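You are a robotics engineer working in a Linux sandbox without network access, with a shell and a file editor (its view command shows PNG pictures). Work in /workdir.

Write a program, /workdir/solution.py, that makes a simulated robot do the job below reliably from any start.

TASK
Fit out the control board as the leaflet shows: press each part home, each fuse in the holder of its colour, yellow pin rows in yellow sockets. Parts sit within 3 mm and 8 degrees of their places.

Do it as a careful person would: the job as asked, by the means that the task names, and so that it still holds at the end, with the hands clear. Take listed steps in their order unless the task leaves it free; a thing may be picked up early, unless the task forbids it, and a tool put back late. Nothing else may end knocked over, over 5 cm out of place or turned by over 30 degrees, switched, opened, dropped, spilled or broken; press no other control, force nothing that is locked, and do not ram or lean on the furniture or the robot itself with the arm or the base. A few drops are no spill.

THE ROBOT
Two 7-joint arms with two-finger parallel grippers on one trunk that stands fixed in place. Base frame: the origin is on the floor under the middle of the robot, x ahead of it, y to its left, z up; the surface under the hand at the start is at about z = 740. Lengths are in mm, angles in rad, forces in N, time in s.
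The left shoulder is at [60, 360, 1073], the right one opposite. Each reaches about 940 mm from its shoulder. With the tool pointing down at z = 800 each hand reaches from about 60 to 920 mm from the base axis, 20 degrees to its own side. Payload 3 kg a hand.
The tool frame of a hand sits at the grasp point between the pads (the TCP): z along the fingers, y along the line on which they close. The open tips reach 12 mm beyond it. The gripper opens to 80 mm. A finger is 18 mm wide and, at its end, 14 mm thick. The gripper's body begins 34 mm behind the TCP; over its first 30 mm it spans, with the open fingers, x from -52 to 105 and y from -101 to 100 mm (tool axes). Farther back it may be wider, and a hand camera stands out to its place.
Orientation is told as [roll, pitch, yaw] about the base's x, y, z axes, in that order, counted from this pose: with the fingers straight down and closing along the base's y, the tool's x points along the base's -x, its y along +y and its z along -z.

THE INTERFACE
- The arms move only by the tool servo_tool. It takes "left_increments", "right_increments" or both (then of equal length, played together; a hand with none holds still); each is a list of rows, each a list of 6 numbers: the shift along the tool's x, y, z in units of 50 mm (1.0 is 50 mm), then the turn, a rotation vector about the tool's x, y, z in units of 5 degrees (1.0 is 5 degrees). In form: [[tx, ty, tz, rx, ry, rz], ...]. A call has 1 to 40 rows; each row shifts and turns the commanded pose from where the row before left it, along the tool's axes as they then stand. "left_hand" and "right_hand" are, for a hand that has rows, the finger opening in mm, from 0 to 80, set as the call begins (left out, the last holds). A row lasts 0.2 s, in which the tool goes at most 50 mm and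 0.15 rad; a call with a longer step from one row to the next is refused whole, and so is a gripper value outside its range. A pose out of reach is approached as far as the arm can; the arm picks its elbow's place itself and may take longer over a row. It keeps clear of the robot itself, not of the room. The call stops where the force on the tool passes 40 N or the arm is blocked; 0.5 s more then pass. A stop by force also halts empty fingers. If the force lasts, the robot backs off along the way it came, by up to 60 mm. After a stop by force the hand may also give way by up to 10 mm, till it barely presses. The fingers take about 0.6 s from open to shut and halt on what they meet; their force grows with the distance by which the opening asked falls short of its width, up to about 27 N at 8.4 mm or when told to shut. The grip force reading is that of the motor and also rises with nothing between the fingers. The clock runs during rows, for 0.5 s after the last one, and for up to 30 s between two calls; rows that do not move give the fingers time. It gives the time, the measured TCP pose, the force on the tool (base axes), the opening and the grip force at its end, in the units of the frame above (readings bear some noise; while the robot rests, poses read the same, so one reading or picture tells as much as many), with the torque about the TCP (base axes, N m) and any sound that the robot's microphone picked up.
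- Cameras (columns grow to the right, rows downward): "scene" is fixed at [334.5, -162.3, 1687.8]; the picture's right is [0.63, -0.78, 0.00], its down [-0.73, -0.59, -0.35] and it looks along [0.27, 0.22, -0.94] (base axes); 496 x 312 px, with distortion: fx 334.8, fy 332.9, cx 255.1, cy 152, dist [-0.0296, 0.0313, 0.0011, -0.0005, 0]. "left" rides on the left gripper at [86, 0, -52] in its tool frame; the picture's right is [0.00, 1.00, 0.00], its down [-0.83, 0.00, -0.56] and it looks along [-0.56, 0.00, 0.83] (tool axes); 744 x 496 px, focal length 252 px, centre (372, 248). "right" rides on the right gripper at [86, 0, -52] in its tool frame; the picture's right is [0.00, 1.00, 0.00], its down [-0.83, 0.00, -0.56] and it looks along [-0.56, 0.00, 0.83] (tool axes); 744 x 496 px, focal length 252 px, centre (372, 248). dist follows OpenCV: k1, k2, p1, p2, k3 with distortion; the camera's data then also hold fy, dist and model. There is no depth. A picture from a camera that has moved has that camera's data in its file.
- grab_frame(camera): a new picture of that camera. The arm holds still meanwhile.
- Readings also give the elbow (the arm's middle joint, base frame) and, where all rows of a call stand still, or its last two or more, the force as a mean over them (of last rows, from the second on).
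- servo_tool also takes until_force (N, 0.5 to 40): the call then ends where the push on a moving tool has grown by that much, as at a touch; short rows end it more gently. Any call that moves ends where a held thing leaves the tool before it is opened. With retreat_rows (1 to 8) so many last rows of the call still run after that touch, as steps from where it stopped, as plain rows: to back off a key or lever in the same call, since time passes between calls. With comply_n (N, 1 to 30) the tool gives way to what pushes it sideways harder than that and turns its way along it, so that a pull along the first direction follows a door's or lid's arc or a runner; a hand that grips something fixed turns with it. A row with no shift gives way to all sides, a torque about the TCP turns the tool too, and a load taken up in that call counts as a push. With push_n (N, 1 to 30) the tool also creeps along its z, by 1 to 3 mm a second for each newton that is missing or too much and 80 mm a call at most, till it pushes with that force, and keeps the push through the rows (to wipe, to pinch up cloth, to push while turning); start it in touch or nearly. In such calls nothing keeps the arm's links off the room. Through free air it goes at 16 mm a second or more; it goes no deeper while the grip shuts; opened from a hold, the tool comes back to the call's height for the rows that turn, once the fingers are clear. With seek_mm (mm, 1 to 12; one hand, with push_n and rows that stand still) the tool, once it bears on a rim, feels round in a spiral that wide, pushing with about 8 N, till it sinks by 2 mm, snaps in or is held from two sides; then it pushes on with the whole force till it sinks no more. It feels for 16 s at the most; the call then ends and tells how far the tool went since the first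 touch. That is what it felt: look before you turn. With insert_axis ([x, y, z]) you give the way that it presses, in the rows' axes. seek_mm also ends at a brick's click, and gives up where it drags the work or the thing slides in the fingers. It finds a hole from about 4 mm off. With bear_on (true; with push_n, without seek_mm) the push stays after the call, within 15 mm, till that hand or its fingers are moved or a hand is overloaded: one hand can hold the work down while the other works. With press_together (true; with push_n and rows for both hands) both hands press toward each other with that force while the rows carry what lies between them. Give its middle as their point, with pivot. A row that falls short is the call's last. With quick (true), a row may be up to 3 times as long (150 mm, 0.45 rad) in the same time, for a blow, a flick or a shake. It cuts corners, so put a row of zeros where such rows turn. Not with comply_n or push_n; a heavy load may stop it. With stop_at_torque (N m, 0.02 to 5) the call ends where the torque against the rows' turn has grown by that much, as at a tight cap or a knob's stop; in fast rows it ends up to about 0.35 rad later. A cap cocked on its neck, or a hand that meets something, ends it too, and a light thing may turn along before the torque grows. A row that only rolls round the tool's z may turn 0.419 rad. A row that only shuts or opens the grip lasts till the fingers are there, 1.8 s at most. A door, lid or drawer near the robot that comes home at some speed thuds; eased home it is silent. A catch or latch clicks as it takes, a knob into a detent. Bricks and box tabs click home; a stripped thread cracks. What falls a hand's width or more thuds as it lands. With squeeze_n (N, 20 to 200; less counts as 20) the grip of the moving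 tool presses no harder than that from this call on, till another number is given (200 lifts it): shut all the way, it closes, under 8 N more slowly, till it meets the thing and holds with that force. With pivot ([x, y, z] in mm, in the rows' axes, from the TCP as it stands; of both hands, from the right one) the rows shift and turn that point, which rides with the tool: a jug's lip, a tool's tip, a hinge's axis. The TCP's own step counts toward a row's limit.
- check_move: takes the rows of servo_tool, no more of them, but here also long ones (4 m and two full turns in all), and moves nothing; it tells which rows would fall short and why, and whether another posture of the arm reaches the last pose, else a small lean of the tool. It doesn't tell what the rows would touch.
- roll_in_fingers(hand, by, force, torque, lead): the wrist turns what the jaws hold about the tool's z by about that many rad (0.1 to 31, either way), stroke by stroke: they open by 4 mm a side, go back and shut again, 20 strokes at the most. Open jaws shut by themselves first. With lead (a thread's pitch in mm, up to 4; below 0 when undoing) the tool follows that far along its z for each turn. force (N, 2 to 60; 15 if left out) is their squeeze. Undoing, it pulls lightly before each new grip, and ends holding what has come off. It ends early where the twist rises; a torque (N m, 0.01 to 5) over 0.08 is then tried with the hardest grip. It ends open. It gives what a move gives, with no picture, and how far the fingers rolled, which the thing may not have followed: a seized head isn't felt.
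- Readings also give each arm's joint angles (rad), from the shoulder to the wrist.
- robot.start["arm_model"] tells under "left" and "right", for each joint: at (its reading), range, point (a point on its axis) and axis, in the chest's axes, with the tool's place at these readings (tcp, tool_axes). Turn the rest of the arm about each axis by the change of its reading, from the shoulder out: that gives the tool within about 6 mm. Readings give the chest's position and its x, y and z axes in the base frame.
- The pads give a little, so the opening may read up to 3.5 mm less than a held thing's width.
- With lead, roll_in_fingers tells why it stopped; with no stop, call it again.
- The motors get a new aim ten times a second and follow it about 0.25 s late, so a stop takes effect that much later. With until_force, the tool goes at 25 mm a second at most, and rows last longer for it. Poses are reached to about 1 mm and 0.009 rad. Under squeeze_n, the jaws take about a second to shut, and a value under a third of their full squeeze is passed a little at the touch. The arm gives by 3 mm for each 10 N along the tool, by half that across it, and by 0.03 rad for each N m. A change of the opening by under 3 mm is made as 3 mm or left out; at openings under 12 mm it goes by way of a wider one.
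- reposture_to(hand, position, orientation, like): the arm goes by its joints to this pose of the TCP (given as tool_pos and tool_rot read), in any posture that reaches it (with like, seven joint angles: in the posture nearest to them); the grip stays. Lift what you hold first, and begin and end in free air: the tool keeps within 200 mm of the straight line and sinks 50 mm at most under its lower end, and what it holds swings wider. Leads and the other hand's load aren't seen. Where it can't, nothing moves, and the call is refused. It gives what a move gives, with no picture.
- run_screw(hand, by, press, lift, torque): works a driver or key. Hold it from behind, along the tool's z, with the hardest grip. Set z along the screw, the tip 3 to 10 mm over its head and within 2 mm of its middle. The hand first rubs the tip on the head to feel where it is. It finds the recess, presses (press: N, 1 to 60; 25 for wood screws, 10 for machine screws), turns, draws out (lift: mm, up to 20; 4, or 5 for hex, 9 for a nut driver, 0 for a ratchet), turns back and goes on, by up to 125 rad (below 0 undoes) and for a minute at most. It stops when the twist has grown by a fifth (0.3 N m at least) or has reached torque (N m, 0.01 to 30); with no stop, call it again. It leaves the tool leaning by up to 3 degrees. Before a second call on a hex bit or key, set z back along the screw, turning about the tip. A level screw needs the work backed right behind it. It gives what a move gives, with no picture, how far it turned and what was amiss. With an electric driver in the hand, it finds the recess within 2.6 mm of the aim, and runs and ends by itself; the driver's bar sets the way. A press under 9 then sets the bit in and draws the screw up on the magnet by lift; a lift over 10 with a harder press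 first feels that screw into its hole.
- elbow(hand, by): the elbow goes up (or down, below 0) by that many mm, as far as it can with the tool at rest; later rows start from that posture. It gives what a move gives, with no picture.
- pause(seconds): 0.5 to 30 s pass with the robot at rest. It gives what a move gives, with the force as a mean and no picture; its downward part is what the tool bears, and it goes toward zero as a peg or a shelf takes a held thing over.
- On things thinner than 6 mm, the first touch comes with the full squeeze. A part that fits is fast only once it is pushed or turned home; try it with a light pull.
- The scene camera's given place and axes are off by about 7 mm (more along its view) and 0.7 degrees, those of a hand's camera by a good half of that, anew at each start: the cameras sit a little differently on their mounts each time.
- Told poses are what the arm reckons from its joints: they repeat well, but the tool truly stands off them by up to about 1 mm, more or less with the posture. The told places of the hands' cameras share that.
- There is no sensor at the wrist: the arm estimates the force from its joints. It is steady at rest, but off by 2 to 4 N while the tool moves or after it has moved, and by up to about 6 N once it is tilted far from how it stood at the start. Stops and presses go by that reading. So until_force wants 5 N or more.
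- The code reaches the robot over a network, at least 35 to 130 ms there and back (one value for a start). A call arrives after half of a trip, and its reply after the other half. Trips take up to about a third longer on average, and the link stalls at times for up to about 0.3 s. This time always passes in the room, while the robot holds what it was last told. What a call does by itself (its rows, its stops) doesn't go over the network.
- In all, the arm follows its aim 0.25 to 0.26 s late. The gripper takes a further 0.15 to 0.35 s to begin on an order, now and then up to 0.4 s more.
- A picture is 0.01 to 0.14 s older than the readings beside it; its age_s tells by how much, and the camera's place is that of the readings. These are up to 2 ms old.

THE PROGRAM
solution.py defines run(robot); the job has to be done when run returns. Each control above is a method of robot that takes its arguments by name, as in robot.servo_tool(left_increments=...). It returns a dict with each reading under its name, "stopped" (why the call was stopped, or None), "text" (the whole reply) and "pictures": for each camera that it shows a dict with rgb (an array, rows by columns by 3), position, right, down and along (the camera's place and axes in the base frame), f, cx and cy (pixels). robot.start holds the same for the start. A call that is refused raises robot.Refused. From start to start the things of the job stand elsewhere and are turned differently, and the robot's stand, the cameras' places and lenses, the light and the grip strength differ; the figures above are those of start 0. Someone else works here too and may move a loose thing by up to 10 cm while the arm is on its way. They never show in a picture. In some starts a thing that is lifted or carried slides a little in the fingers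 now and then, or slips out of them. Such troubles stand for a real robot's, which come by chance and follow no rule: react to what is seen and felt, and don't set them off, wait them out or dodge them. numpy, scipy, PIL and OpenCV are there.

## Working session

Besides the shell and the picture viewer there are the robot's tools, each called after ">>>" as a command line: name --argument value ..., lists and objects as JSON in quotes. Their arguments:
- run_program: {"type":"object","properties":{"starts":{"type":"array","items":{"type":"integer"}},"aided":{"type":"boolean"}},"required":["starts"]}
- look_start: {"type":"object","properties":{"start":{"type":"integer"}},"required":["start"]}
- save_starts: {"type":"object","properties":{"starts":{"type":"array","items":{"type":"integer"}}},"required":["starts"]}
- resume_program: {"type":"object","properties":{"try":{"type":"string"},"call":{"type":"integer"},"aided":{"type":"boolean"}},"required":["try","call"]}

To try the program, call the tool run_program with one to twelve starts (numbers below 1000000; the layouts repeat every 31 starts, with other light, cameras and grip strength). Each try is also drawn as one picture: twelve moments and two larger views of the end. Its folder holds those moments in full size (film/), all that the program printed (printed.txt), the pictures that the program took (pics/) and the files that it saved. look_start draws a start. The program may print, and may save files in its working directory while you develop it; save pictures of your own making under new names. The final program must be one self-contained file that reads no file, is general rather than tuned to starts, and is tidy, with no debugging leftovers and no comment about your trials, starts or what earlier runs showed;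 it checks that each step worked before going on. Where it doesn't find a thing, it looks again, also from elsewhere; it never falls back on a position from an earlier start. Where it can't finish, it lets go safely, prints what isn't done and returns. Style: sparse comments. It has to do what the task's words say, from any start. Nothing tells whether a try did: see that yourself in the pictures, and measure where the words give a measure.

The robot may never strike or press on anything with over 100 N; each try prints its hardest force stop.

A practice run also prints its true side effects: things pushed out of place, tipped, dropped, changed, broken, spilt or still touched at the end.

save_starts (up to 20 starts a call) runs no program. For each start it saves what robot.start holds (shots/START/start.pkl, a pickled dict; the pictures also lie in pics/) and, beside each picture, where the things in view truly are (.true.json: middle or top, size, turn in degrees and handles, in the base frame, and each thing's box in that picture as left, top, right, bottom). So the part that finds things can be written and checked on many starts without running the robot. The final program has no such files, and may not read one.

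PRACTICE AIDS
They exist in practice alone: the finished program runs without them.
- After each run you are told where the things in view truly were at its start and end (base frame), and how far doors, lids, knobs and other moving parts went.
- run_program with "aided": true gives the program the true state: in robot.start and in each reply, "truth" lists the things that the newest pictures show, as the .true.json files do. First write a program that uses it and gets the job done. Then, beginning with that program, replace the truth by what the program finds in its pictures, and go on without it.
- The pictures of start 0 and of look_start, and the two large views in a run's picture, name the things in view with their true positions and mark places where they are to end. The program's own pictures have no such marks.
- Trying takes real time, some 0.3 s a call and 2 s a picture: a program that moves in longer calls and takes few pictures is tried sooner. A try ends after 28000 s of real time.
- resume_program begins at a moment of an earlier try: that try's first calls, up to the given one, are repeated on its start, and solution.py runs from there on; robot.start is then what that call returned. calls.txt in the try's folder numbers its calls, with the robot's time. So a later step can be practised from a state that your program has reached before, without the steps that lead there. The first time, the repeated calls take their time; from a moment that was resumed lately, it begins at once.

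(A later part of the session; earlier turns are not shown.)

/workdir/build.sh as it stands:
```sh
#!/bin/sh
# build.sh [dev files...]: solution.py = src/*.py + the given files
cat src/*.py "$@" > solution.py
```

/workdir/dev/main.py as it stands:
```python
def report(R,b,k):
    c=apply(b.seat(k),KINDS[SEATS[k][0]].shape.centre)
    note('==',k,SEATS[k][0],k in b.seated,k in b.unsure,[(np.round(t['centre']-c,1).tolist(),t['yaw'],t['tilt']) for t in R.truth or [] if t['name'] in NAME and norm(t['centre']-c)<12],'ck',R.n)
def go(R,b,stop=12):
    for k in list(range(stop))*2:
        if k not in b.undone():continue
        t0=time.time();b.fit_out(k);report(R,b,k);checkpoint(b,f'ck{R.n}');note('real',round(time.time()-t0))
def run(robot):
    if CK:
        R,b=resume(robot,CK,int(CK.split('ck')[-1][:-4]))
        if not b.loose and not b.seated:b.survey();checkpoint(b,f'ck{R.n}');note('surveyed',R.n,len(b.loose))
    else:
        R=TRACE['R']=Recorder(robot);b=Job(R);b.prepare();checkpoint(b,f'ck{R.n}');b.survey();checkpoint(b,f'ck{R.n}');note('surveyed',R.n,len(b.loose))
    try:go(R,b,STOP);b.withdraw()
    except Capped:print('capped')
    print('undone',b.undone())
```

```bash
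cd /workdir && ls && wc -l src/*.py && cat mk.sh
```

```text
__pycache__
build.sh
crop.py
dev
drops.py
lst.py
mk.sh
mont.py
ortho.py
paths.py
pics
pics.py
pushes.py
runs
shots
solution.py
src
src_030
src_032
src_033pre
start0
strip.py
tr.py
v
   107 src/00_geometry.py
    93 src/10_shapes.py
   107 src/15_models.py
   300 src/20_vision.py
    93 src/30_boxes.py
    65 src/40_arms.py
   129 src/45_hands.py
   156 src/50_cell.py
    93 src/55_calibrate.py
   116 src/60_bench.py
   136 src/62_grasps.py
   364 src/65_parts.py
   115 src/70_finder.py
   118 src/75_routes.py
   185 src/80_handling.py
   165 src/85_seating.py
   121 src/90_job.py
  2463 total
#!/bin/sh
# mk.sh STOP [RUN CALL]: dev build that does the seats below STOP, perhaps from a checkpoint
./build.sh dev/rec.py dev/main.py
echo "STOP=$1" >> solution.py
if [ -n "$2" ]; then echo "CK='$(ls -d /workdir/runs/$2*)/ck$3.pkl'" >> solution.py; else echo "CK=None" >> solution.py; fi
python3 -m py_compile solution.py && tail -2 solution.py
```

```bash
cd /workdir && cat src/00_geometry.py src/10_shapes.py src/15_models.py
```

```text
"""Fits out the control board: finds each part, turns it upright between the hands and presses it home."""
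from functools import cached_property
from itertools import product

import cv2
import numpy as np
from scipy.ndimage import maximum_filter
from scipy.optimize import least_squares
from scipy.sparse.csgraph import shortest_path
from scipy.spatial import ConvexHull
from scipy.spatial.transform import Rotation

HANDS = ("left", "right")
inv = np.linalg.inv
norm = np.linalg.norm


class Trouble(Exception):
    """A step did not work."""


class NoWay(Trouble):
    """A move is not possible, and was not made."""


class Lost(Trouble):
    """A part is not where it was thought to be."""

    def __init__(self, kind, at, fell=False):
        super().__init__(f"the {kind.name} {'slipped out' if fell else 'is not to be had'} at {at.round()}")
        self.kind, self.at, self.fell = kind, at, fell


# ---------------------------------------------------------------- geometry

def frame(rot=None, at=(0, 0, 0)):
    pose = np.eye(4)
    if rot is not None:
        pose[:3, :3] = rot
    pose[:3, 3] = at
    return pose


def shift(x=0.0, y=0.0, z=0.0):
    return frame(at=(x, y, z))


def turn(x=0.0, y=0.0, z=0.0):
    """A turn by a rotation vector given in degrees."""
    return exp(np.r_[np.radians([x, y, z]), 0, 0, 0])


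def exp(step):
    return frame(cv2.Rodrigues(np.array(step[:3], float))[0], step[3:6])


def log(pose):
    return np.r_[Rotation.from_matrix(pose[:3, :3]).as_rotvec(), pose[:3, 3]]


def apart(a, b):
    """Distance in mm and angle in degrees between two poses."""
    d = log(inv(a) @ b)
    return norm(d[3:]), np.degrees(norm(d[:3]))


def apply(pose, points):
    return np.asarray(points, float) @ pose[:3, :3].T + pose[:3, 3]


def placed(pose, at):
    return frame(pose[:3, :3], at)


def between(a, b, share):
    d = log(inv(a) @ b) * share
    return a @ exp(d)


def unit(v):
    return np.asarray(v, float) / norm(v)


def align(a, b):
    """The least turn that takes direction a to direction b."""
    return frame(Rotation.align_vectors([b], [a])[0].as_matrix())


def level(pose):
    return placed(align(pose[:3, 2], (0, 0, 1)) @ pose, pose[:3, 3])


def stiffness(degrees, mm):
    """Information matrix of a pose known to so many degrees and mm about and along its axes."""
    return np.diag(np.r_[np.radians(np.broadcast_to(degrees, 3)), np.broadcast_to(mm, 3)] ** -2.0)


def carry(pose):
    """Maps a small step of frame A, in its own axes, to that of the frame at A @ pose."""
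    rot, at = pose[:3, :3], pose[:3, 3]
    out = np.zeros((6, 6))
    out[:3, :3] = out[3:, 3:] = rot.T
    out[3:, :3] = -rot.T @ np.cross(np.eye(3), at)
    return out


DOWN = turn(y=180)


# ---------------------------------------------------------------- shapes

PAINT = {
    "white": (205, 205, 205), "black": (32, 32, 34), "grey": (120, 120, 123), "steel": (150, 148, 145),
    "gold": (165, 120, 45), "yellow": (205, 170, 35), "blue": (25, 55, 150), "navy": (15, 35, 105),
    "red": (190, 45, 42), "wine": (150, 40, 42), "purple": (70, 35, 115), "green": (75, 175, 100),
    "mint": (110, 210, 140), "slate": (65, 65, 70), "copper": (150, 100, 80), "ivory": (185, 185, 187),
    "finger": (150, 150, 147), "pad": (28, 27, 26), "screen": (14, 15, 22), "wood": (175, 140, 90),
    "board": (35, 115, 60),
    "yellow slot": (130, 105, 15), "black slot": (14, 14, 15), "red slot": (120, 25, 22),
    "blue slot": (15, 30, 95), "ivory slot": (85, 85, 87), "mint slot": (35, 110, 60),
}
PAINTS = list(PAINT)


def block(x, y, wide, deep, z0, z1, paint):
    return [(x + i * wide / 2, y + j * deep / 2) for i, j in ((-1, -1), (1, -1), (1, 1), (-1, 1))], z0, z1, paint


def wedge(y0, y1, front, back, z0, z1, paint):
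    return [(-front / 2, y0), (front / 2, y0), (back / 2, y1), (-back / 2, y1)], z0, z1, paint


def disc(x, y, radius, z0, z1, paint):
    a = np.arange(8) * np.pi / 4 + np.pi / 8
    return np.c_[x + radius * np.cos(a), y + radius * np.sin(a)], z0, z1, paint


def merged(prisms):
    """The same prisms, with rows of pins or fins as one block."""
    rows = {}
    for outline, z0, z1, paint in prisms:
        xs = np.array(outline)[:, 0]
        rows.setdefault((xs.min(), xs.max(), z0, z1, paint), []).append(outline)
    spans = {key: np.concatenate(row)[:, 1] for key, row in rows.items()}
    return [(row[0], *key[2:]) if len(row) == 1 else
            block(np.mean(key[:2]), (spans[key].min() + spans[key].max()) / 2, key[1] - key[0], np.ptp(spans[key]), *key[2:])
            for key, row in rows.items()]


class Shape:
    """A thing built of upright prisms (outline, bottom, top, paint); a flat prism is a mark on a top."""

    def __init__(self, prisms):
        verts, self.faces, normals, owner, paints, low, high = [], [], [], [], [], [], []
        for k, (outline, z0, z1, paint) in enumerate(prisms):
            outline, n, base = np.array(outline, float), len(outline), len(verts)
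            verts += [(*p, z) for z in (z0, z1) for p in outline]
            sides = [(base + n + np.arange(n), (0, 0, 1))]
            if z1 > z0:
                sides.append((base + np.arange(n), (0, 0, -1)))
                for i in range(n):
                    j = (i + 1) % n
                    dx, dy = outline[j] - outline[i]
                    sides.append((base + np.array([i, j, n + j, n + i]), unit((dy, -dx, 0))))
            for face, normal in sides:
                self.faces.append(face)
                normals.append(normal)
                owner.append(k)
                paints.append(PAINTS.index(paint))
            low.append((*outline.min(0), z0))
            high.append((*outline.max(0), z1))
        self.verts, self.normals, self.owner = np.array(verts), np.array(normals, float), np.array(owner)
        self.low, self.high = np.array(low), np.array(high)
        self.offsets = (self.normals * self.verts[[f[0] for f in self.faces]]).sum(1)
        axis = abs(self.normals).argmax(1)
        self.tints = np.array(paints) * 6 + axis * 2 + (self.normals[np.arange(len(axis)), axis] > 0)
        self.centre = (self.verts.min(0) + self.verts.max(0)) / 2
        self.radius = norm(self.verts - self.centre, axis=1).max()
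        self.below = self.high[:, None] <= self.low[None] + 1e-6
        self.orders = {}

    def order(self, eye):
        """The faces that look toward the eye, the hindmost first."""
        under, over = eye < self.high, eye > self.low
        key = under.tobytes() + over.tobytes()
        if key not in self.orders:
            above = self.below.transpose(1, 0, 2)
            hides = ((~self.below | under[:, None]) & (~above | over[:, None])).all(2)
            meshed = ~(self.below | above).any(2)
            hides = np.where(meshed, np.tri(len(hides), k=-1, dtype=bool), hides)
            np.fill_diagonal(hides, False)
            rank = np.zeros(len(hides), int)
            for _ in rank:
                new = (hides * (rank + 1)).max(1)
                if (new == rank).all():
                    break
                rank = new
            self.orders[key] = np.argsort(rank[self.owner], kind="stable")
        faces = self.orders[key]
        return faces[(self.normals @ eye > self.offsets + 1e-3)[faces]]


# ---------------------------------------------------------------- the things of the job
# A part's origin lies in the plane on which it seats, with its pins below; a socket's lies in its top.

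def headers(half, count, pin=0.55, long=5.78):
    prisms, (low, high) = [], CARD
    for x, paint in ((-half, "yellow"), (half, "black")):
        prisms += [block(x, 0, 2.26, count * 2.54, 0, low, paint), block(x, 0, 2.06, count * 2.54, high, high + 0.5, paint)]
        prisms += [block(x, (k - (count - 1) / 2) * 2.54, pin, pin, -long, 0, "gold") for k in range(count)]
    return prisms


def driver(root=6.73, wide=8.8, deep=13.86, fin=0.98):
    return headers(6.35, 8) + [block(0, 0, 15.33, 20.29, *CARD, "white"), block(0, 0, wide, deep, CARD[1], root, "navy")] + [
        block(0, k * (deep - fin), wide, fin, root, 15.5, "navy") for k in np.linspace(-1, 1, 6) / 2]


def radio():
    return headers(8.89, 8) + [
        block(0, 0, 20.3, 25.41, *CARD, "purple"), block(0, -2.97, 13.14, 15.95, CARD[1], 7.1, "steel"),
        block(0, 9.35, 13.45, 5.04, CARD[1], CARD[1], "copper")]


def display(top=8.49):
    return headers(16.51, 4) + [
        block(0, 0, 36.36, 25.51, *CARD, "wine"), block(0, 0, 28.02, 22.13, CARD[1], top, "white"),
        block(0, 0, 24.68, 17.67, top, top, "screen")]


def fuse(paint, lip=9.71):
    return [block(side * 4.59, 0, 4.95, 0.55, -6.78, 0, "steel") for side in (-1, 1)] + [
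        block(0, 0, 18.47, 3.85, 0, lip, paint), block(0, 0, 18.92, 4.6, lip, 12.38, paint)]


def relay(wide=5.99, thick=0.55, long=8.77, x=5.45, top=23.14):
    return [block(-x, 0, wide, thick, -long, 0, "gold"), block(x, 0, thick, wide, -long, 0, "gold"),
            block(0, 0, 22.6, 14.94, 0, top, "grey"), block(-8.04, 0, 4.78, 11.91, top, top, "white")]


def plug(top=13.45, deep=11.5):
    return [wedge(-3.15, 3.13, 14.17, 9.46, -7.52, 0, "green"), block(0, 0, 14.78, deep, 0, top, "green")] + [
        prism for side in (-1, 1) for prism in (disc(side * 3.51, 0, 2.04, top, top + 0.55, "steel"),
                                                block(side * 3.8, -deep / 2 - 1 / 20, 4.08, 1 / 10, 2.94, 7.96, "slate"))]


def strips(half, count):
    return [prism for x, paint in ((-half, "yellow"), (half, "black")) for prism in (
        block(x, 0, 3.9, count * 2.54 + 1.11, -STRIP, 0, paint), block(x, 0, 1.61, count * 2.54 - 0.69, 0, 0, paint + " slot"))]


def holder(paint):
    return [block(0, 0, 18.94, 8.24, -HOLDER, 0, paint)] + [
        block(side * 4.61, 0, 6.51, 1.86, 0, 0, paint + " slot") for side in (-1, 1)]


def relay_socket(x=5.51, long=14.13, wide=8.9, slot=7.44, slit=1.93):
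    return [block(-x / 1 + (2 * x - wide / 2 - long / 2) / 2, 0, 2 * x - wide / 2 + long / 2, wide, -BASE, 0, "ivory"),
            block(x, 0, wide, long, -BASE, 0, "ivory"),
            block(-x, 0, slot, slit, 0, 0, "ivory slot"), block(x, 0, slit, slot, 0, 0, "ivory slot")]


def plug_socket(outer=5.26, inner=3.45):
    return [wedge(-outer, outer, 19.8, 12.97, -SHROUD, 0, "mint"), wedge(-inner, inner, 14.46, 9.74, 0, 0, "mint slot")]


def finger(pad=9.36, root=-5.03, tip=10.34, knee=-22.23, outer=26.09, inner=17.95, half=8.31, wide=8.04):
    """Its x is the tool's y from the pad's face, its y the tool's z."""
    return [([(0, root), (pad, root), (pad, tip), (0, tip)], -half, half, "pad"),
            ([(pad, root), (14.81, root), (14.41, tip), (pad, tip)], -half, half, "finger"),
            ([(inner, knee), (outer, knee), (16.15, root), (7.95, root)], -wide, wide, "finger"),
            ([(inner, -34), (outer, -34), (outer, knee), (inner, knee)], -wide, wide, "finger"),
            ([(12, -34), (inner, -34), (inner, knee), (13, knee)], -wide, wide, "finger")]


CARD = 2.45, 4.17
STRIP, HOLDER, BASE, SHROUD = 7.65, 9.1, 9.85, 7.84
FINGER = Shape(finger())
PARTS = {"driver": driver(), "radio": radio(), "red fuse": fuse("red"), "blue fuse": fuse("blue"), "relay": relay(),
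         "display": display(), "plug": plug()}

# The seats in the leaflet's order, on the board whose origin is the middle of its top face.
SEATS = [("driver", strips(6.35, 8), (-60 + 29 * k, 32, STRIP)) for k in range(4)] + [
    ("radio", strips(8.89, 8), (59.94, 29.97, STRIP)),
    ("red fuse", holder("red"), (-21.17, -2.65, HOLDER)), ("blue fuse", holder("blue"), (11.84, -2.75, HOLDER)),
    ("relay", relay_socket(), (-57.7, -2.56, BASE)), ("display", strips(16.51, 4), (53.91, -21.74, STRIP))] + [
    ("plug", plug_socket(), (-62.16 + 29 * k, -37.56, SHROUD)) for k in range(3)]
MARKS = [(Shape(prisms), shift(*at)) for _, prisms, at in SEATS]
MARKS += [(Shape([block(0, 0, 11.74, 11.09, 0, 0.46, "slate")]), shift(19.74, -43.87))]
MARKS += [(Shape([disc(0, 0, 2.61, 0, 1.06, "white")]), shift(x * 75.89, y * 50.89)) for x in (-1, 1) for y in (-1, 1)]

KIT_TOP, TABLE_TOP = -12.2, -26.2
NESTS = [([block(0, 0, 8.66, 18.08, 0, 10.51, "slate")], (x, y)) for x in (-234.92, -183.13) for y in (8.1, 65.91)]
NESTS += [([block(0, 0, 13.4, 23.2, 0, 10.5, "slate")], (-127.6, 66.2)),
          ([block(0, 0, 28.5, 23.2, 0, 10.5, "slate")], (-134.7, -2.6))]
NESTS += [([block(0, 0, 21.13, 7.44, 0, 7.94, "slate")], (x, 60.53)) for x in (140.1, 194.72)]
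NESTS += [([block(0, side * 5.74, 23.27, 2.18, 0, 10.35, "slate") for side in (-1, 1)]
           + [block(side * 10.72, 0, 2.32, 9, 0, 9.66, "slate") for side in (-1, 1)], (164.72, 3.63))]
NESTS += [([wedge(-6.3, 7.53, 22.47, 15.13, 0, 8.16, "slate")], (x, -59.3)) for x in (130.19, 179.63, 229.52)]
NESTS = [(Shape(prisms), shift(*at, KIT_TOP + 0.4)) for prisms, at in NESTS]
TRAY = Shape([block(0, 0, 176, 126, KIT_TOP, -2, "black"), block(0, 0, 160, 110, -2, -0.1, "board")] + [
    block(x * 88, y * 61, 16, 22, KIT_TOP, y / 100, "slate") for x in (-1, 1) for y in (-1, 1)])


def fingers(width):
    """The two fingers as things in the tool's frame."""
    return [(FINGER, turn(z=yaw) @ shift(y=width / 2) @ frame(np.eye(3)[:, [1, 2, 0]])) for yaw in (0, 180)]
```

```bash
cd /workdir && cat src/20_vision.py src/30_boxes.py src/40_arms.py
```

```text
# ---------------------------------------------------------------- fitting shapes to pictures

GREY, WOOD = unit((1, 1, 1)), unit((196, 160, 108))
WARM = unit(WOOD - GREY * (WOOD @ GREY))


def paint_priors():
    colours = np.array(list(PAINT.values()), float)
    springs = []
    for colour in colours:
        along = unit(colour)
        pale = np.ones(3) - along * along.sum()
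        spring = 0.04 * np.eye(3) + 1.2 * (np.eye(3) - np.outer(along, along))
        if norm(pale) > 0.2:
            spring -= 0.85 * np.outer(unit(pale), unit(pale))
        else:
            spring -= 0.8 * np.outer(WARM, WARM)
        springs.append(spring)
    return colours, np.array(springs)


COLOURS, SPRINGS = paint_priors()
GLOSS = np.array([1 if paint in ("grey", "steel", "screen", "wood", "board") else 0.6 for paint in PAINTS], np.float32)


def blurred(image, sigma):
    return cv2.GaussianBlur(image, (0, 0), sigma, borderType=cv2.BORDER_REPLICATE)


def chroma(image):
    red, green, blue = np.moveaxis(image / (image.sum(-1, keepdims=True) + 40), -1, 0)
    return np.dstack([red - green, (red + green) / 2 - blue]).astype(np.float32)


def strangeness(image, wooden=0.5):
    """How far each pixel's colour is from that of the grey table (wooden 0), the kit board (1) or either."""
    light, warmth = image @ GREY, image @ WARM
    limit = light * (WOOD @ WARM) / (WOOD @ GREY)
    excess = warmth - np.clip(warmth, np.where(wooden > 0.99, 0.5, -0.25) * limit, np.where(wooden < 0.01, 0.5, 1.9) * limit)
    off = np.maximum(abs(image @ np.cross(GREY, WARM)) - 0.03 * light, 0)
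    return np.hypot(excess, off).astype(np.float32)


def lattice(pose, xs, ys):
    x, y = np.meshgrid(xs, ys)
    return apply(pose, np.stack([x, y, 0 * x], -1))


class View:
    """A picture with the pose of its camera; things that stand in it are listed as (shape, pose)."""

    def __init__(self, image, pose, focal, centre, blur=1.0, things=()):
        self.image, self.pose, self.focal, self.centre = image, pose, focal, np.array(centre, float)
        self.blur, self.things = blur, list(things)

    def project(self, points):
        p = apply(inv(self.pose), points)
        return p[..., :2] / np.maximum(p[..., 2:], 1.0) * self.focal + self.centre

    def sees(self, point, border=15):
        u, v = self.project(point)
        return border < u < self.image.shape[1] - border and border < v < BODY_ROW - border

    def sample(self, points, image=None):
        """What the picture, or a map of the same size, shows at a grid of points; NaN where it shows nothing."""
        uv = self.project(points).astype(np.float32) - 0.5
        image = (self.image if image is None else image)[:BODY_ROW]
        return cv2.remap(image, uv[..., 0], uv[..., 1], cv2.INTER_LINEAR, borderValue=(np.nan,) * 3)

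    def covered(self, things, border):
        mask = np.zeros(self.image.shape[:2], np.uint8)
        for shape, pose in things:
            points = apply(pose, shape.verts)
            if apply(inv(self.pose), points)[:, 2].min() > 5:
                for k in np.unique(shape.owner):
                    corners = np.concatenate([shape.faces[f] for f in np.flatnonzero(shape.owner == k)])
                    cv2.fillConvexPoly(mask, cv2.convexHull(self.project(points[corners]).astype(np.int32)), 1)
        return cv2.dilate(mask, np.ones((2 * border + 1,) * 2)) > 0

    def ground(self, plane):
        """For each pixel, where its ray meets the x-y plane of a frame."""
        camera = inv(plane) @ self.pose
        rows, cols = np.indices(self.image.shape[:2], np.float32)
        rays = np.dstack([(np.dstack([cols, rows]) + 0.5 - self.centre) / self.focal, np.ones_like(rows)]) @ camera[:3, :3].T
        return camera[:2, 3] - rays[..., :2] * camera[2, 3] / np.minimum(rays[..., 2:], -1e-3)


BODY_ROW = 440  # below this row a hand camera sees its own gripper
ECHO = 16  # neighbouring pixels err alike, so about this many count as one


class Patch:
    """A window of a view, in which a shape is drawn and compared with what the camera saw."""

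    def __init__(self, view, shape, points, border=8, step=1, fine=3, things=None, plain=0.0, strict=0.05, lead=None):
        uv = view.project(points)
        low = np.maximum(np.floor(uv.min(0)) - border, 0).astype(int)
        high = np.minimum(np.ceil(uv.max(0)) + border, (view.image.shape[1], BODY_ROW)).astype(int)
        self.w, self.h = w, h = np.maximum(high - low, 0) // step
        self.empty = min(w, h) < 6
        if self.empty:
            return
        self.view, self.shape, self.step, self.fine, self.strict = view, shape, step, fine, strict
        crop = view.image[low[1]:low[1] + h * step, low[0]:low[0] + w * step]
        self.image = blurred(cv2.resize(crop, (w, h), interpolation=cv2.INTER_AREA), 0.6)
        self.blur = np.hypot(view.blur / step, 0.6)
        self.focal = view.focal * fine / step
        self.centre = (view.centre - low) * fine / step - 0.5
        self.cell = (np.arange(h * fine)[:, None] // fine * w + np.arange(w * fine) // fine).astype(np.int32)
        self.to_camera, self.lead = inv(view.pose), np.eye(4) if lead is None else lead
        self.scale = 9 + 0.09 * float(np.median(self.image.mean(2)))
        self.backdrop = np.zeros(self.cell.shape, np.int32)
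        self.depth = np.zeros(self.cell.shape, np.float32)
        tints = [-1]
        for k, (thing, pose) in enumerate(view.things if things is None else things):
            middle = apply(self.to_camera @ pose, thing.centre)
            slant = np.hypot(1, middle[:2] / max(middle[2], 1))
            span = thing.radius * slant * view.focal / max(middle[2] - thing.radius, 1)
            if (abs(view.project(apply(pose, thing.centre)) - (low + high) / 2) > (high - low) / 2 + span).any():
                continue
            labels, planes = self.draw(thing, self.to_camera @ pose)
            rows, cols = np.nonzero(labels)
            face = labels[rows, cols].astype(int) - 1
            near = self.nearness(planes[face], rows, cols)
            keep = near > self.depth[rows, cols]
            rows, cols = rows[keep], cols[keep]
            self.depth[rows, cols] = near[keep]
            self.backdrop[rows, cols] = face[keep] + len(tints)
            tints += list(thing.tints + 6 * len(PAINTS) * (k + 1))
        self.first = len(tints)
        self.hidden = bool(self.depth.any())
        kinds, self.group = np.unique(np.r_[tints, shape.tints], return_inverse=True)
        self.paint = kinds // 6 % len(PAINTS)
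        self.gloss = GLOSS[self.paint] if step < 3 else np.maximum(GLOSS[self.paint] * 2 - 1.2, 0)
        self.floor = (self.paint == PAINTS.index("wood")) | (kinds < 0)
        self.gloss[self.floor] = 1
        wood = (self.floor & (kinds > 0))[self.group[self.backdrop]].astype(np.float32)
        wooden = cv2.blur(cv2.resize(wood, (w, h), interpolation=cv2.INTER_AREA), (1 + 6 // step | 1,) * 2)
        self.strange = plain * np.minimum(strangeness(self.image, wooden), 3 * self.scale) ** 2

    def draw(self, shape, pose):
        rot, at = pose[:3, :3], pose[:3, 3]
        p = shape.verts @ rot.T + at
        uv = p[:, :2] / np.maximum(p[:, 2:], 5.0) * self.focal + self.centre
        uv = np.round(uv * 16).astype(np.int32)
        labels = np.zeros(self.cell.shape, np.uint16)
        if p[:, 2].min() > 5:
            for k in shape.order(-at @ rot):
                cv2.fillConvexPoly(labels, uv[shape.faces[k]], int(k) + 1, cv2.LINE_8, 4)
        normals = shape.normals @ rot.T
        reach = shape.offsets + normals @ at
        return labels, normals / np.where(abs(reach) < 1e-3, 1e-3, reach)[:, None]

    def nearness(self, planes, rows, cols):
        x, y = (cols - self.centre[0]) / self.focal, (rows - self.centre[1]) / self.focal
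        return planes[:, 0] * x + planes[:, 1] * y + planes[:, 2]

    def colours(self, cover, groups, wanted, weight):
        """Colours of the face groups: those that explain the picture best while keeping near their paint."""
        n = len(groups)
        springs = SPRINGS[self.paint[groups]] * (self.strict * cover.sum(0) * ~self.floor[groups] + 1)[:, None, None]
        paints = COLOURS[self.paint[groups]]
        pull = np.einsum("kij,kj->ki", springs, paints)
        weighted = cover.T * weight
        system = np.zeros((3 * n + 1, 3 * n + 1))
        system[:-1, :-1] = np.kron(weighted @ cover, np.eye(3))
        index = np.arange(3 * n).reshape(n, 3)
        system[index[:, :, None], index[:, None, :]] += springs
        system[:-1, -1] = system[-1, :-1] = -pull.ravel()
        system[-1, -1] = (pull * paints).sum() + 1e-3
        answer = np.linalg.solve(system, np.r_[(weighted @ wanted).ravel(), 0])
        colours = answer[:-1].reshape(n, 3)
        off = colours - answer[-1] * paints
        return colours.astype(np.float32), np.einsum("ki,kij,kj->", off, springs, off)

    def colour_misfit(self, pose, weight):
        """The misfit, with more weight on hues that are not those of the paints."""
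        cost = self.compare(pose, False)[0]
        cover, paints, ground = self.painted
        return cost + weight * ((chroma((cover @ paints + ground).reshape(self.image.shape)) - chroma(self.image)) ** 2).sum()

    def gain(self, pose):
        """The share of the misfit that the shape at this pose takes away."""
        return 1 - self.compare(pose, False)[0] / self.compare(None, False)[0]

    def compare(self, pose, slope=True):
        """The misfit at this pose and, with slope, its normal equations for a step in the shape's axes."""
        w, h, fine = self.w, self.h, self.fine
        seen = shift(z=-1000) if pose is None else self.to_camera @ pose @ self.lead
        labels, planes = self.draw(self.shape, seen)
        if self.hidden:
            rows, cols = np.nonzero((labels > 0) & (self.depth > 0))
            behind = self.nearness(planes[labels[rows, cols] - 1], rows, cols) < self.depth[rows, cols]
            labels[rows[behind], cols[behind]] = 0
        tags = self.group[np.where(labels > 0, labels + (self.first - 1), self.backdrop)]
        groups = np.flatnonzero(np.bincount(np.r_[0, tags.ravel()]))
        self.area = np.count_nonzero(labels) / fine ** 2
        slope = slope and self.area >= 3
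        index = np.zeros(len(self.paint), np.int32)
        index[groups] = np.arange(len(groups))
        tags, n = index[tags], len(groups)
        cover = np.bincount((self.cell * n + tags).ravel(), minlength=w * h * n).astype(np.float32)
        cover = blurred(cover.reshape(h, w, n) / fine ** 2, self.blur).reshape(h, w, n)
        bare = cover[..., :1]
        clear = np.clip(cv2.erode(bare, np.ones((3, 3))) * 10 - 9, 0, 1)
        sure = (clear / (1 + self.strange / 40) + 1e-7).astype(np.float32)[..., None]
        stack = np.concatenate([self.image * sure, sure], 2)
        wide = cv2.resize(blurred(cv2.resize(stack, None, fx=0.25, fy=0.25, interpolation=cv2.INTER_AREA), 2), (w, h))
        stack = blurred(stack, 2.0) + 0.02 * wide
        ground = (stack[..., :3] / stack[..., 3:]).reshape(-1, 3)
        uncovered = cover.reshape(-1, n) @ self.floor[groups]
        cover, bare = cover.reshape(-1, n)[:, 1:], bare.reshape(-1, 1)
        wanted = self.image.reshape(-1, 3) - bare * ground
        weight = np.ones(w * h, np.float32)
        inside = np.clip(cover.max(1, initial=0, keepdims=True) * 10 - 9, 0, 1)
        gloss = cover @ self.gloss[groups[1:], None] / (blurred(inside.reshape(h, w), 2).reshape(-1, 1) + 0.1)
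        for _ in range(2):
            colours, strain = self.colours(cover, groups[1:], wanted, weight)
            drawn = cover @ colours
            miss, tint = wanted - drawn, drawn - drawn.mean(1, keepdims=True)
            shade = gloss * blurred((miss * inside).reshape(h, w, 3), 2).reshape(-1, 3)
            tint *= (shade * tint).sum(1, keepdims=True) / ((tint * tint).sum(1, keepdims=True) + 150)
            miss -= 0.8 * (shade.mean(1, keepdims=True) + tint) + 0.2 * shade
            size = (miss * miss).sum(1) / (3 * self.scale ** 2)
            weight = 1 / np.sqrt(1 + size)
        self.miss, paints = miss, COLOURS[self.paint[groups[1:]]]
        paints = np.where(self.floor[groups[1:], None], colours, paints * abs(colours.sum(1) / paints.sum(1))[:, None])
        self.painted = cover, paints, bare * ground
        cost = (2 / weight - 2).sum() + (strain + uncovered @ self.strange.ravel()) / (3 * self.scale ** 2)
        if not slope:
            return cost, np.zeros((6, 6)), np.zeros(6)

        # Each step between two drawn samples is a bit of edge that moves with the nearer surface.
        palette = np.r_[np.zeros((1, 3), np.float32), colours]
        span = 1 / np.maximum(apply(seen, self.shape.centre)[2] + np.array([1, -1]) * self.shape.radius, 5)
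        cells, values = [], []
        for axis, (dr, dc) in enumerate(((0, 1), (1, 0))):
            rows, cols = np.nonzero(tags[dr:, dc:] != tags[:h * fine - dr, :w * fine - dc])
            near, moves, shades = [], [], []
            for r, c in ((rows, cols), (rows + dr, cols + dc)):
                face = labels[r, c].astype(int)
                own = np.clip(self.nearness(planes[face - 1], r, c), *span)
                near.append(np.where(face > 0, own, self.depth[r, c]))
                moves.append(face > 0)
                shades.append(np.where(tags[r, c, None] > 0, palette[tags[r, c]], ground[self.cell[r, c]]))
            keep = np.where(near[0] > near[1], moves[0], moves[1])
            rows, cols, close = rows[keep], cols[keep], np.maximum(*near)[keep, None]
            ray = np.c_[(cols - self.centre[0]) / self.focal, (rows - self.centre[1]) / self.focal, np.ones(len(rows))]
            push = (np.eye(3)[axis] - ray[:, axis, None] * np.eye(3)[2]) * close * self.focal @ seen[:3, :3]
            lever = (ray / close - seen[:3, 3]) @ seen[:3, :3]
            flow = np.c_[np.cross(lever, push), push]
            values.append(((shades[0] - shades[1])[keep, :, None] * flow[:, None]).reshape(-1, 18))
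            cells.append(self.cell[rows, cols])
        spots = (np.concatenate(cells)[:, None] * 18 + np.arange(18)).ravel()
        change = np.bincount(spots, np.concatenate(values).ravel(), w * h * 18).astype(np.float32)
        change = blurred(change.reshape(h, w, 18) / fine ** 2, self.blur).reshape(-1, 6)
        weighted = change.T * (np.repeat(weight, 3) / (3 * self.scale ** 2))
        link = carry(self.lead)
        return cost, link.T @ (weighted @ change) @ link, link.T @ (weighted @ miss.ravel())


def fit(patches, pose, prior, slack=0.0, rounds=12):
    """Moves a pose till the patches match. prior is (pose, information); each view may be off by slack mm.

    Returns the pose, its misfit and the information that the pictures gave on it."""
    patches = [p for p in patches if not p.empty]
    centre, spring = prior[0], prior[1] * ECHO
    views = list(dict.fromkeys(p.view for p in patches))
    n = 6 + 3 * len(views)
    give = ECHO * max(slack, 1e-3) ** -2
    offsets, best, gain = np.zeros((len(views), 3)), None, 1.0
    for _ in range(rounds + 1):
        system, pull = np.diag(np.r_[np.zeros(6), np.full(n - 6, give)]), np.r_[np.zeros(6), -give * offsets.ravel()]
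        away = log(inv(pose) @ centre)
        cost = away @ spring @ away + give * (offsets ** 2).sum()
        for patch in patches:
            k = views.index(patch.view)
            misfit, square, slope = patch.compare(pose @ shift(*offsets[k]))
            link = np.eye(6, n)
            link[3:, 6 + 3 * k:9 + 3 * k] = np.eye(3)
            system += link.T @ square @ link
            pull += link.T @ slope
            cost += misfit
        if best is None or cost < best[1]:
            known = system[:6, :6] - system[:6, 6:] @ np.linalg.solve(system[6:, 6:], system[6:, :6])
            system[:6, :6] += spring
            pull[:6] += spring @ away
            step = np.linalg.solve(system + 0.002 * np.diag(np.diag(system)), pull)
            best, gain = (pose, cost, known, offsets), min(gain * 1.5, 2.0)
            if max(abs(step[:3]).max() * 15, abs(step[3:]).max()) < 0.01:
                break
        else:
            gain /= 3
            if gain < 0.15:
                break
        pose = best[0] @ exp(gain * step[:6])
        offsets = best[3] + gain * step[6:].reshape(-1, 3)
    return best[:3]


# ---------------------------------------------------------------- keeping clear

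class Boxes:
    """Boxes with rounded edges; poses may have a leading axis for many placements of the same set."""

    def __init__(self, poses, sizes):
        self.poses, self.sizes = np.asarray(poses, float), np.asarray(sizes, float)

    @staticmethod
    def spanning(*spans):
        """Each span is x0, x1, y0, y1, z0, z1 and perhaps a radius that is added all round."""
        spans = np.array([(*span, 0)[:7] for span in spans], float)
        low, high = spans[:, 0:6:2], spans[:, 1:6:2]
        return Boxes([shift(*middle) for middle in (low + high) / 2], np.c_[abs(high - low) / 2, spans[:, 6]])

    @staticmethod
    def around(shape):
        """The solids of a shape; rows of pins and fins count as one."""
        rows = {}
        for low, high in zip(shape.low, shape.high):
            if high[2] > low[2]:
                rows.setdefault((low[0], high[0], low[2], high[2]), []).extend((low[1], high[1]))
        return Boxes.spanning(*((x0, x1, min(ys), max(ys), z0, z1) for (x0, x1, z0, z1), ys in rows.items()))

    @staticmethod
    def joined(sets):
        lead = np.broadcast_shapes(*(s.poses.shape[:-3] for s in sets))
        poses = [np.broadcast_to(s.poses, lead + s.poses.shape[-3:]) for s in sets]
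        sizes = [np.broadcast_to(s.sizes, lead + s.sizes.shape[-2:]) for s in sets]
        return Boxes(np.concatenate(poses, -3), np.concatenate(sizes, -2))

    def __add__(self, other):
        return Boxes.joined([self, other])

    def __getitem__(self, index):
        return Boxes(self.poses[index], self.sizes[index] if self.sizes.ndim > 2 else self.sizes)

    def at(self, pose):
        return Boxes(np.asarray(pose)[..., None, :, :] @ self.poses, self.sizes)

    def grown(self, margin):
        return Boxes(self.poses, self.sizes + (0, 0, 0, margin))

    def gap(self, other, cap=30.0):
        """For each placement, no more than the true distance between the two sets, and at most cap."""
        both = self + other
        k = self.poses.shape[-3]
        poses, sizes = both.poses.reshape(-1, *both.poses.shape[-3:]), both.sizes.reshape(-1, *both.sizes.shape[-2:])
        reach = norm(sizes[..., :3], axis=-1) + sizes[..., 3]
        middles = poses[..., :3, 3].astype(np.float32)
        spread = norm(middles[:, :k, None] - middles[:, None, k:], axis=-1)
        n, i, j = np.nonzero(spread - reach[:, :k, None] - reach[:, None, k:] < cap)
        a, b, ha, hb = poses[n, i], poses[n, j + k], sizes[n, i], sizes[n, j + k]
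        line = b[:, :3, 3] - a[:, :3, 3]
        t, s = np.einsum("nij,ni->nj", a[:, :3, :3], line), np.einsum("nij,ni->nj", b[:, :3, :3], line)
        rough = np.maximum(norm(np.maximum(abs(t) - ha[:, :3], 0), axis=1) - norm(hb[:, :3], axis=1),
                           norm(np.maximum(abs(s) - hb[:, :3], 0), axis=1) - norm(ha[:, :3], axis=1))
        rims = ha[:, 3] + hb[:, 3]
        near = rough - rims < cap
        n, a, b, ha, hb, t, s, rough, rims = (v[near] for v in (n, a, b, ha[:, :3], hb[:, :3], t, s, rough, rims))
        rot = a[:, :3, :3].transpose(0, 2, 1) @ b[:, :3, :3]
        size, p, q = abs(rot), [1, 2, 0], [2, 0, 1]
        faces = np.c_[abs(t) - ha - (size * hb[:, None]).sum(2), abs(s) - hb - (size * ha[..., None]).sum(1)]
        edges = (abs(t[:, q, None] * rot[:, p] - t[:, p, None] * rot[:, q]) - ha[:, p, None] * size[:, q]
                 - ha[:, q, None] * size[:, p] - hb[:, None, p] * size[..., q] - hb[:, None, q] * size[..., p])
        length = np.sqrt(np.maximum(1 - rot * rot, 0))
        edges = np.where(length > 0.01, edges / np.maximum(length, 0.01), -1e9).reshape(-1, 9)
        out = np.full(len(poses), float(cap))
        np.minimum.at(out, n, np.c_[faces, edges, np.where(rough > 0, rough, -1e9)].max(1) - rims)
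        return out.reshape(both.poses.shape[:-3])


PALM = Boxes.spanning((-16, 16, -97, 97, -110, -38, 4), (-52, -17, -17, 17, -83, -44), (17, 112, -16, 16, -90, -47),
                      (-4, 4, -4, 4, -245, -150, 47))


PAD_HALF, PAD_ROOT, PAD_TIP = 9.0, -5.0, 12.5
STANDOFF = 32.0


def finger_boxes(narrow, wide=None, swept=False):
    """The room that the fingers take at any opening from narrow to wide; swept adds the pads' way in."""
    inner = np.asarray(narrow, float)[..., None] / 2
    outer = inner if wide is None else np.asarray(wide, float)[..., None] / 2
    half, y0, y1, z0, z1 = np.array([(PAD_HALF, 0, 14.5, -34 if swept else PAD_ROOT, PAD_TIP), (9.5, 7, 20.5, -13, -5),
                                     (10.5, 9, 26.5, -34, -13)] * 2).T
    y0, y1 = np.broadcast_arrays(y0 + inner, y1 + outer)
    poses, sizes = np.tile(np.eye(4), y0.shape + (1, 1)), np.zeros(y0.shape + (4,))
    poses[..., 1, 3], poses[..., 2, 3] = (y0 + y1) / 2 * np.repeat([1, -1], 3), (z0 + z1) / 2
    sizes[..., 0], sizes[..., 1], sizes[..., 2] = half, (y1 - y0) / 2, (z1 - z0) / 2
    return Boxes(poses, sizes)


# ---------------------------------------------------------------- arms

class Chain:
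    """The joints of one arm; every method works on many postures at once."""

    def __init__(self, model, chest):
        self.rest = np.array(model["at"])
        self.low, self.high = np.array(model["range"]).T
        self.points = apply(chest, model["point"])
        self.axes = np.array(model["axis"]) @ chest[:3, :3].T
        self.axes /= norm(self.axes, axis=1)[:, None]
        self.tool = chest @ frame(Rotation.from_matrix(np.transpose(model["tool_axes"])).as_matrix(), model["tcp"])
        self.cross = np.cross(np.eye(3), self.axes[:, None])

    def forward(self, q):
        """Tool poses, and a point on each joint's axis with that axis."""
        angle = (np.atleast_2d(q) - self.rest)[..., None, None]
        moves = np.zeros(angle.shape[:2] + (4, 4))
        moves[..., :3, :3] = np.eye(3) + np.sin(angle) * self.cross + (1 - np.cos(angle)) * (self.cross @ self.cross)
        moves[..., :3, 3] = self.points - (moves[..., :3, :3] @ self.points[..., None])[..., 0]
        moves[..., 3, 3] = 1
        for k in range(1, 7):
            moves[:, k] = moves[:, k - 1] @ moves[:, k]
        rot = moves[..., :3, :3]
        points = (rot @ self.points[..., None])[..., 0] + moves[..., :3, 3]
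        return moves[:, 6] @ self.tool, points, (rot @ self.axes[..., None])[..., 0]

    def solve(self, targets, seeds, rounds=30):
        """Postures near the seeds that reach the targets, and whether each does."""
        q, middle, half = np.array(seeds, float), (self.high + self.low) / 2, (self.high - self.low) / 2
        for k in range(rounds + 1):
            tool, points, axes = self.forward(q)
            spin = Rotation.from_matrix(targets[..., :3, :3] @ tool[:, :3, :3].transpose(0, 2, 1)).as_rotvec()
            miss = np.c_[spin, (targets[..., :3, 3] - tool[:, :3, 3]) / 250]
            if k == rounds:
                return q, norm(miss, axis=1) < 0.003
            slopes = np.concatenate([axes, np.cross(axes, tool[:, None, :3, 3] - points) / 250], 2)
            ease = (0.1 * (seeds - q) - 0.25 * ((q - middle) / half) ** 7) * (k < rounds - 6)
            miss -= np.einsum("nji,nj->ni", slopes, ease)
            square = slopes.transpose(0, 2, 1) @ slopes + 0.002 * np.eye(6)
            step = ease + (slopes @ np.linalg.solve(square, miss[..., None]))[..., 0]
            step /= np.maximum(abs(step).max(1, keepdims=True) / 0.5, 1)
            q = np.clip(q + step, self.low + 0.08, self.high - 0.08)

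    def links(self, q):
        """Balls that cover the arm from the shoulder to the wrist."""
        _, points, axes = self.forward(q)
        shoulder, elbow, wrist = points[:, 0], points[:, 3], points[:, 5]
        balls = [(shoulder + (elbow - shoulder) * s, 85) for s in (0, 0.5, 1)]
        balls += [(elbow + (wrist - elbow) * s, 78) for s in (0.25, 0.5, 0.75)]
        balls += [(wrist + axes[:, 5] * s, 62) for s in (-55, 0, 55)]
        poses = np.tile(np.eye(4), (len(points), len(balls), 1, 1))
        poses[..., :3, 3] = np.stack([middle for middle, _ in balls], 1)
        return Boxes(poses, [(0, 0, 0, radius) for _, radius in balls])

    def strain(self, q):
        """How awkward postures are: near a joint's end, stretched out, or with the elbow low or turned in."""
        room = np.minimum(q - self.low, self.high - q)
        _, points, _ = self.forward(q)
        inward = (points[:, 0, 1] - points[:, 3, 1]) * np.sign(points[:, 0, 1])
        low = points[:, 0, 2] + 100 - points[:, 3, 2]
        return ((np.maximum(1 - room / 0.45, 0) ** 2).sum(1) * 4 + np.maximum(0.95 - q[:, 3], 0) * 8
                + np.maximum(inward - 120, 0) / 50 + np.maximum(low, 0) / 70)
```

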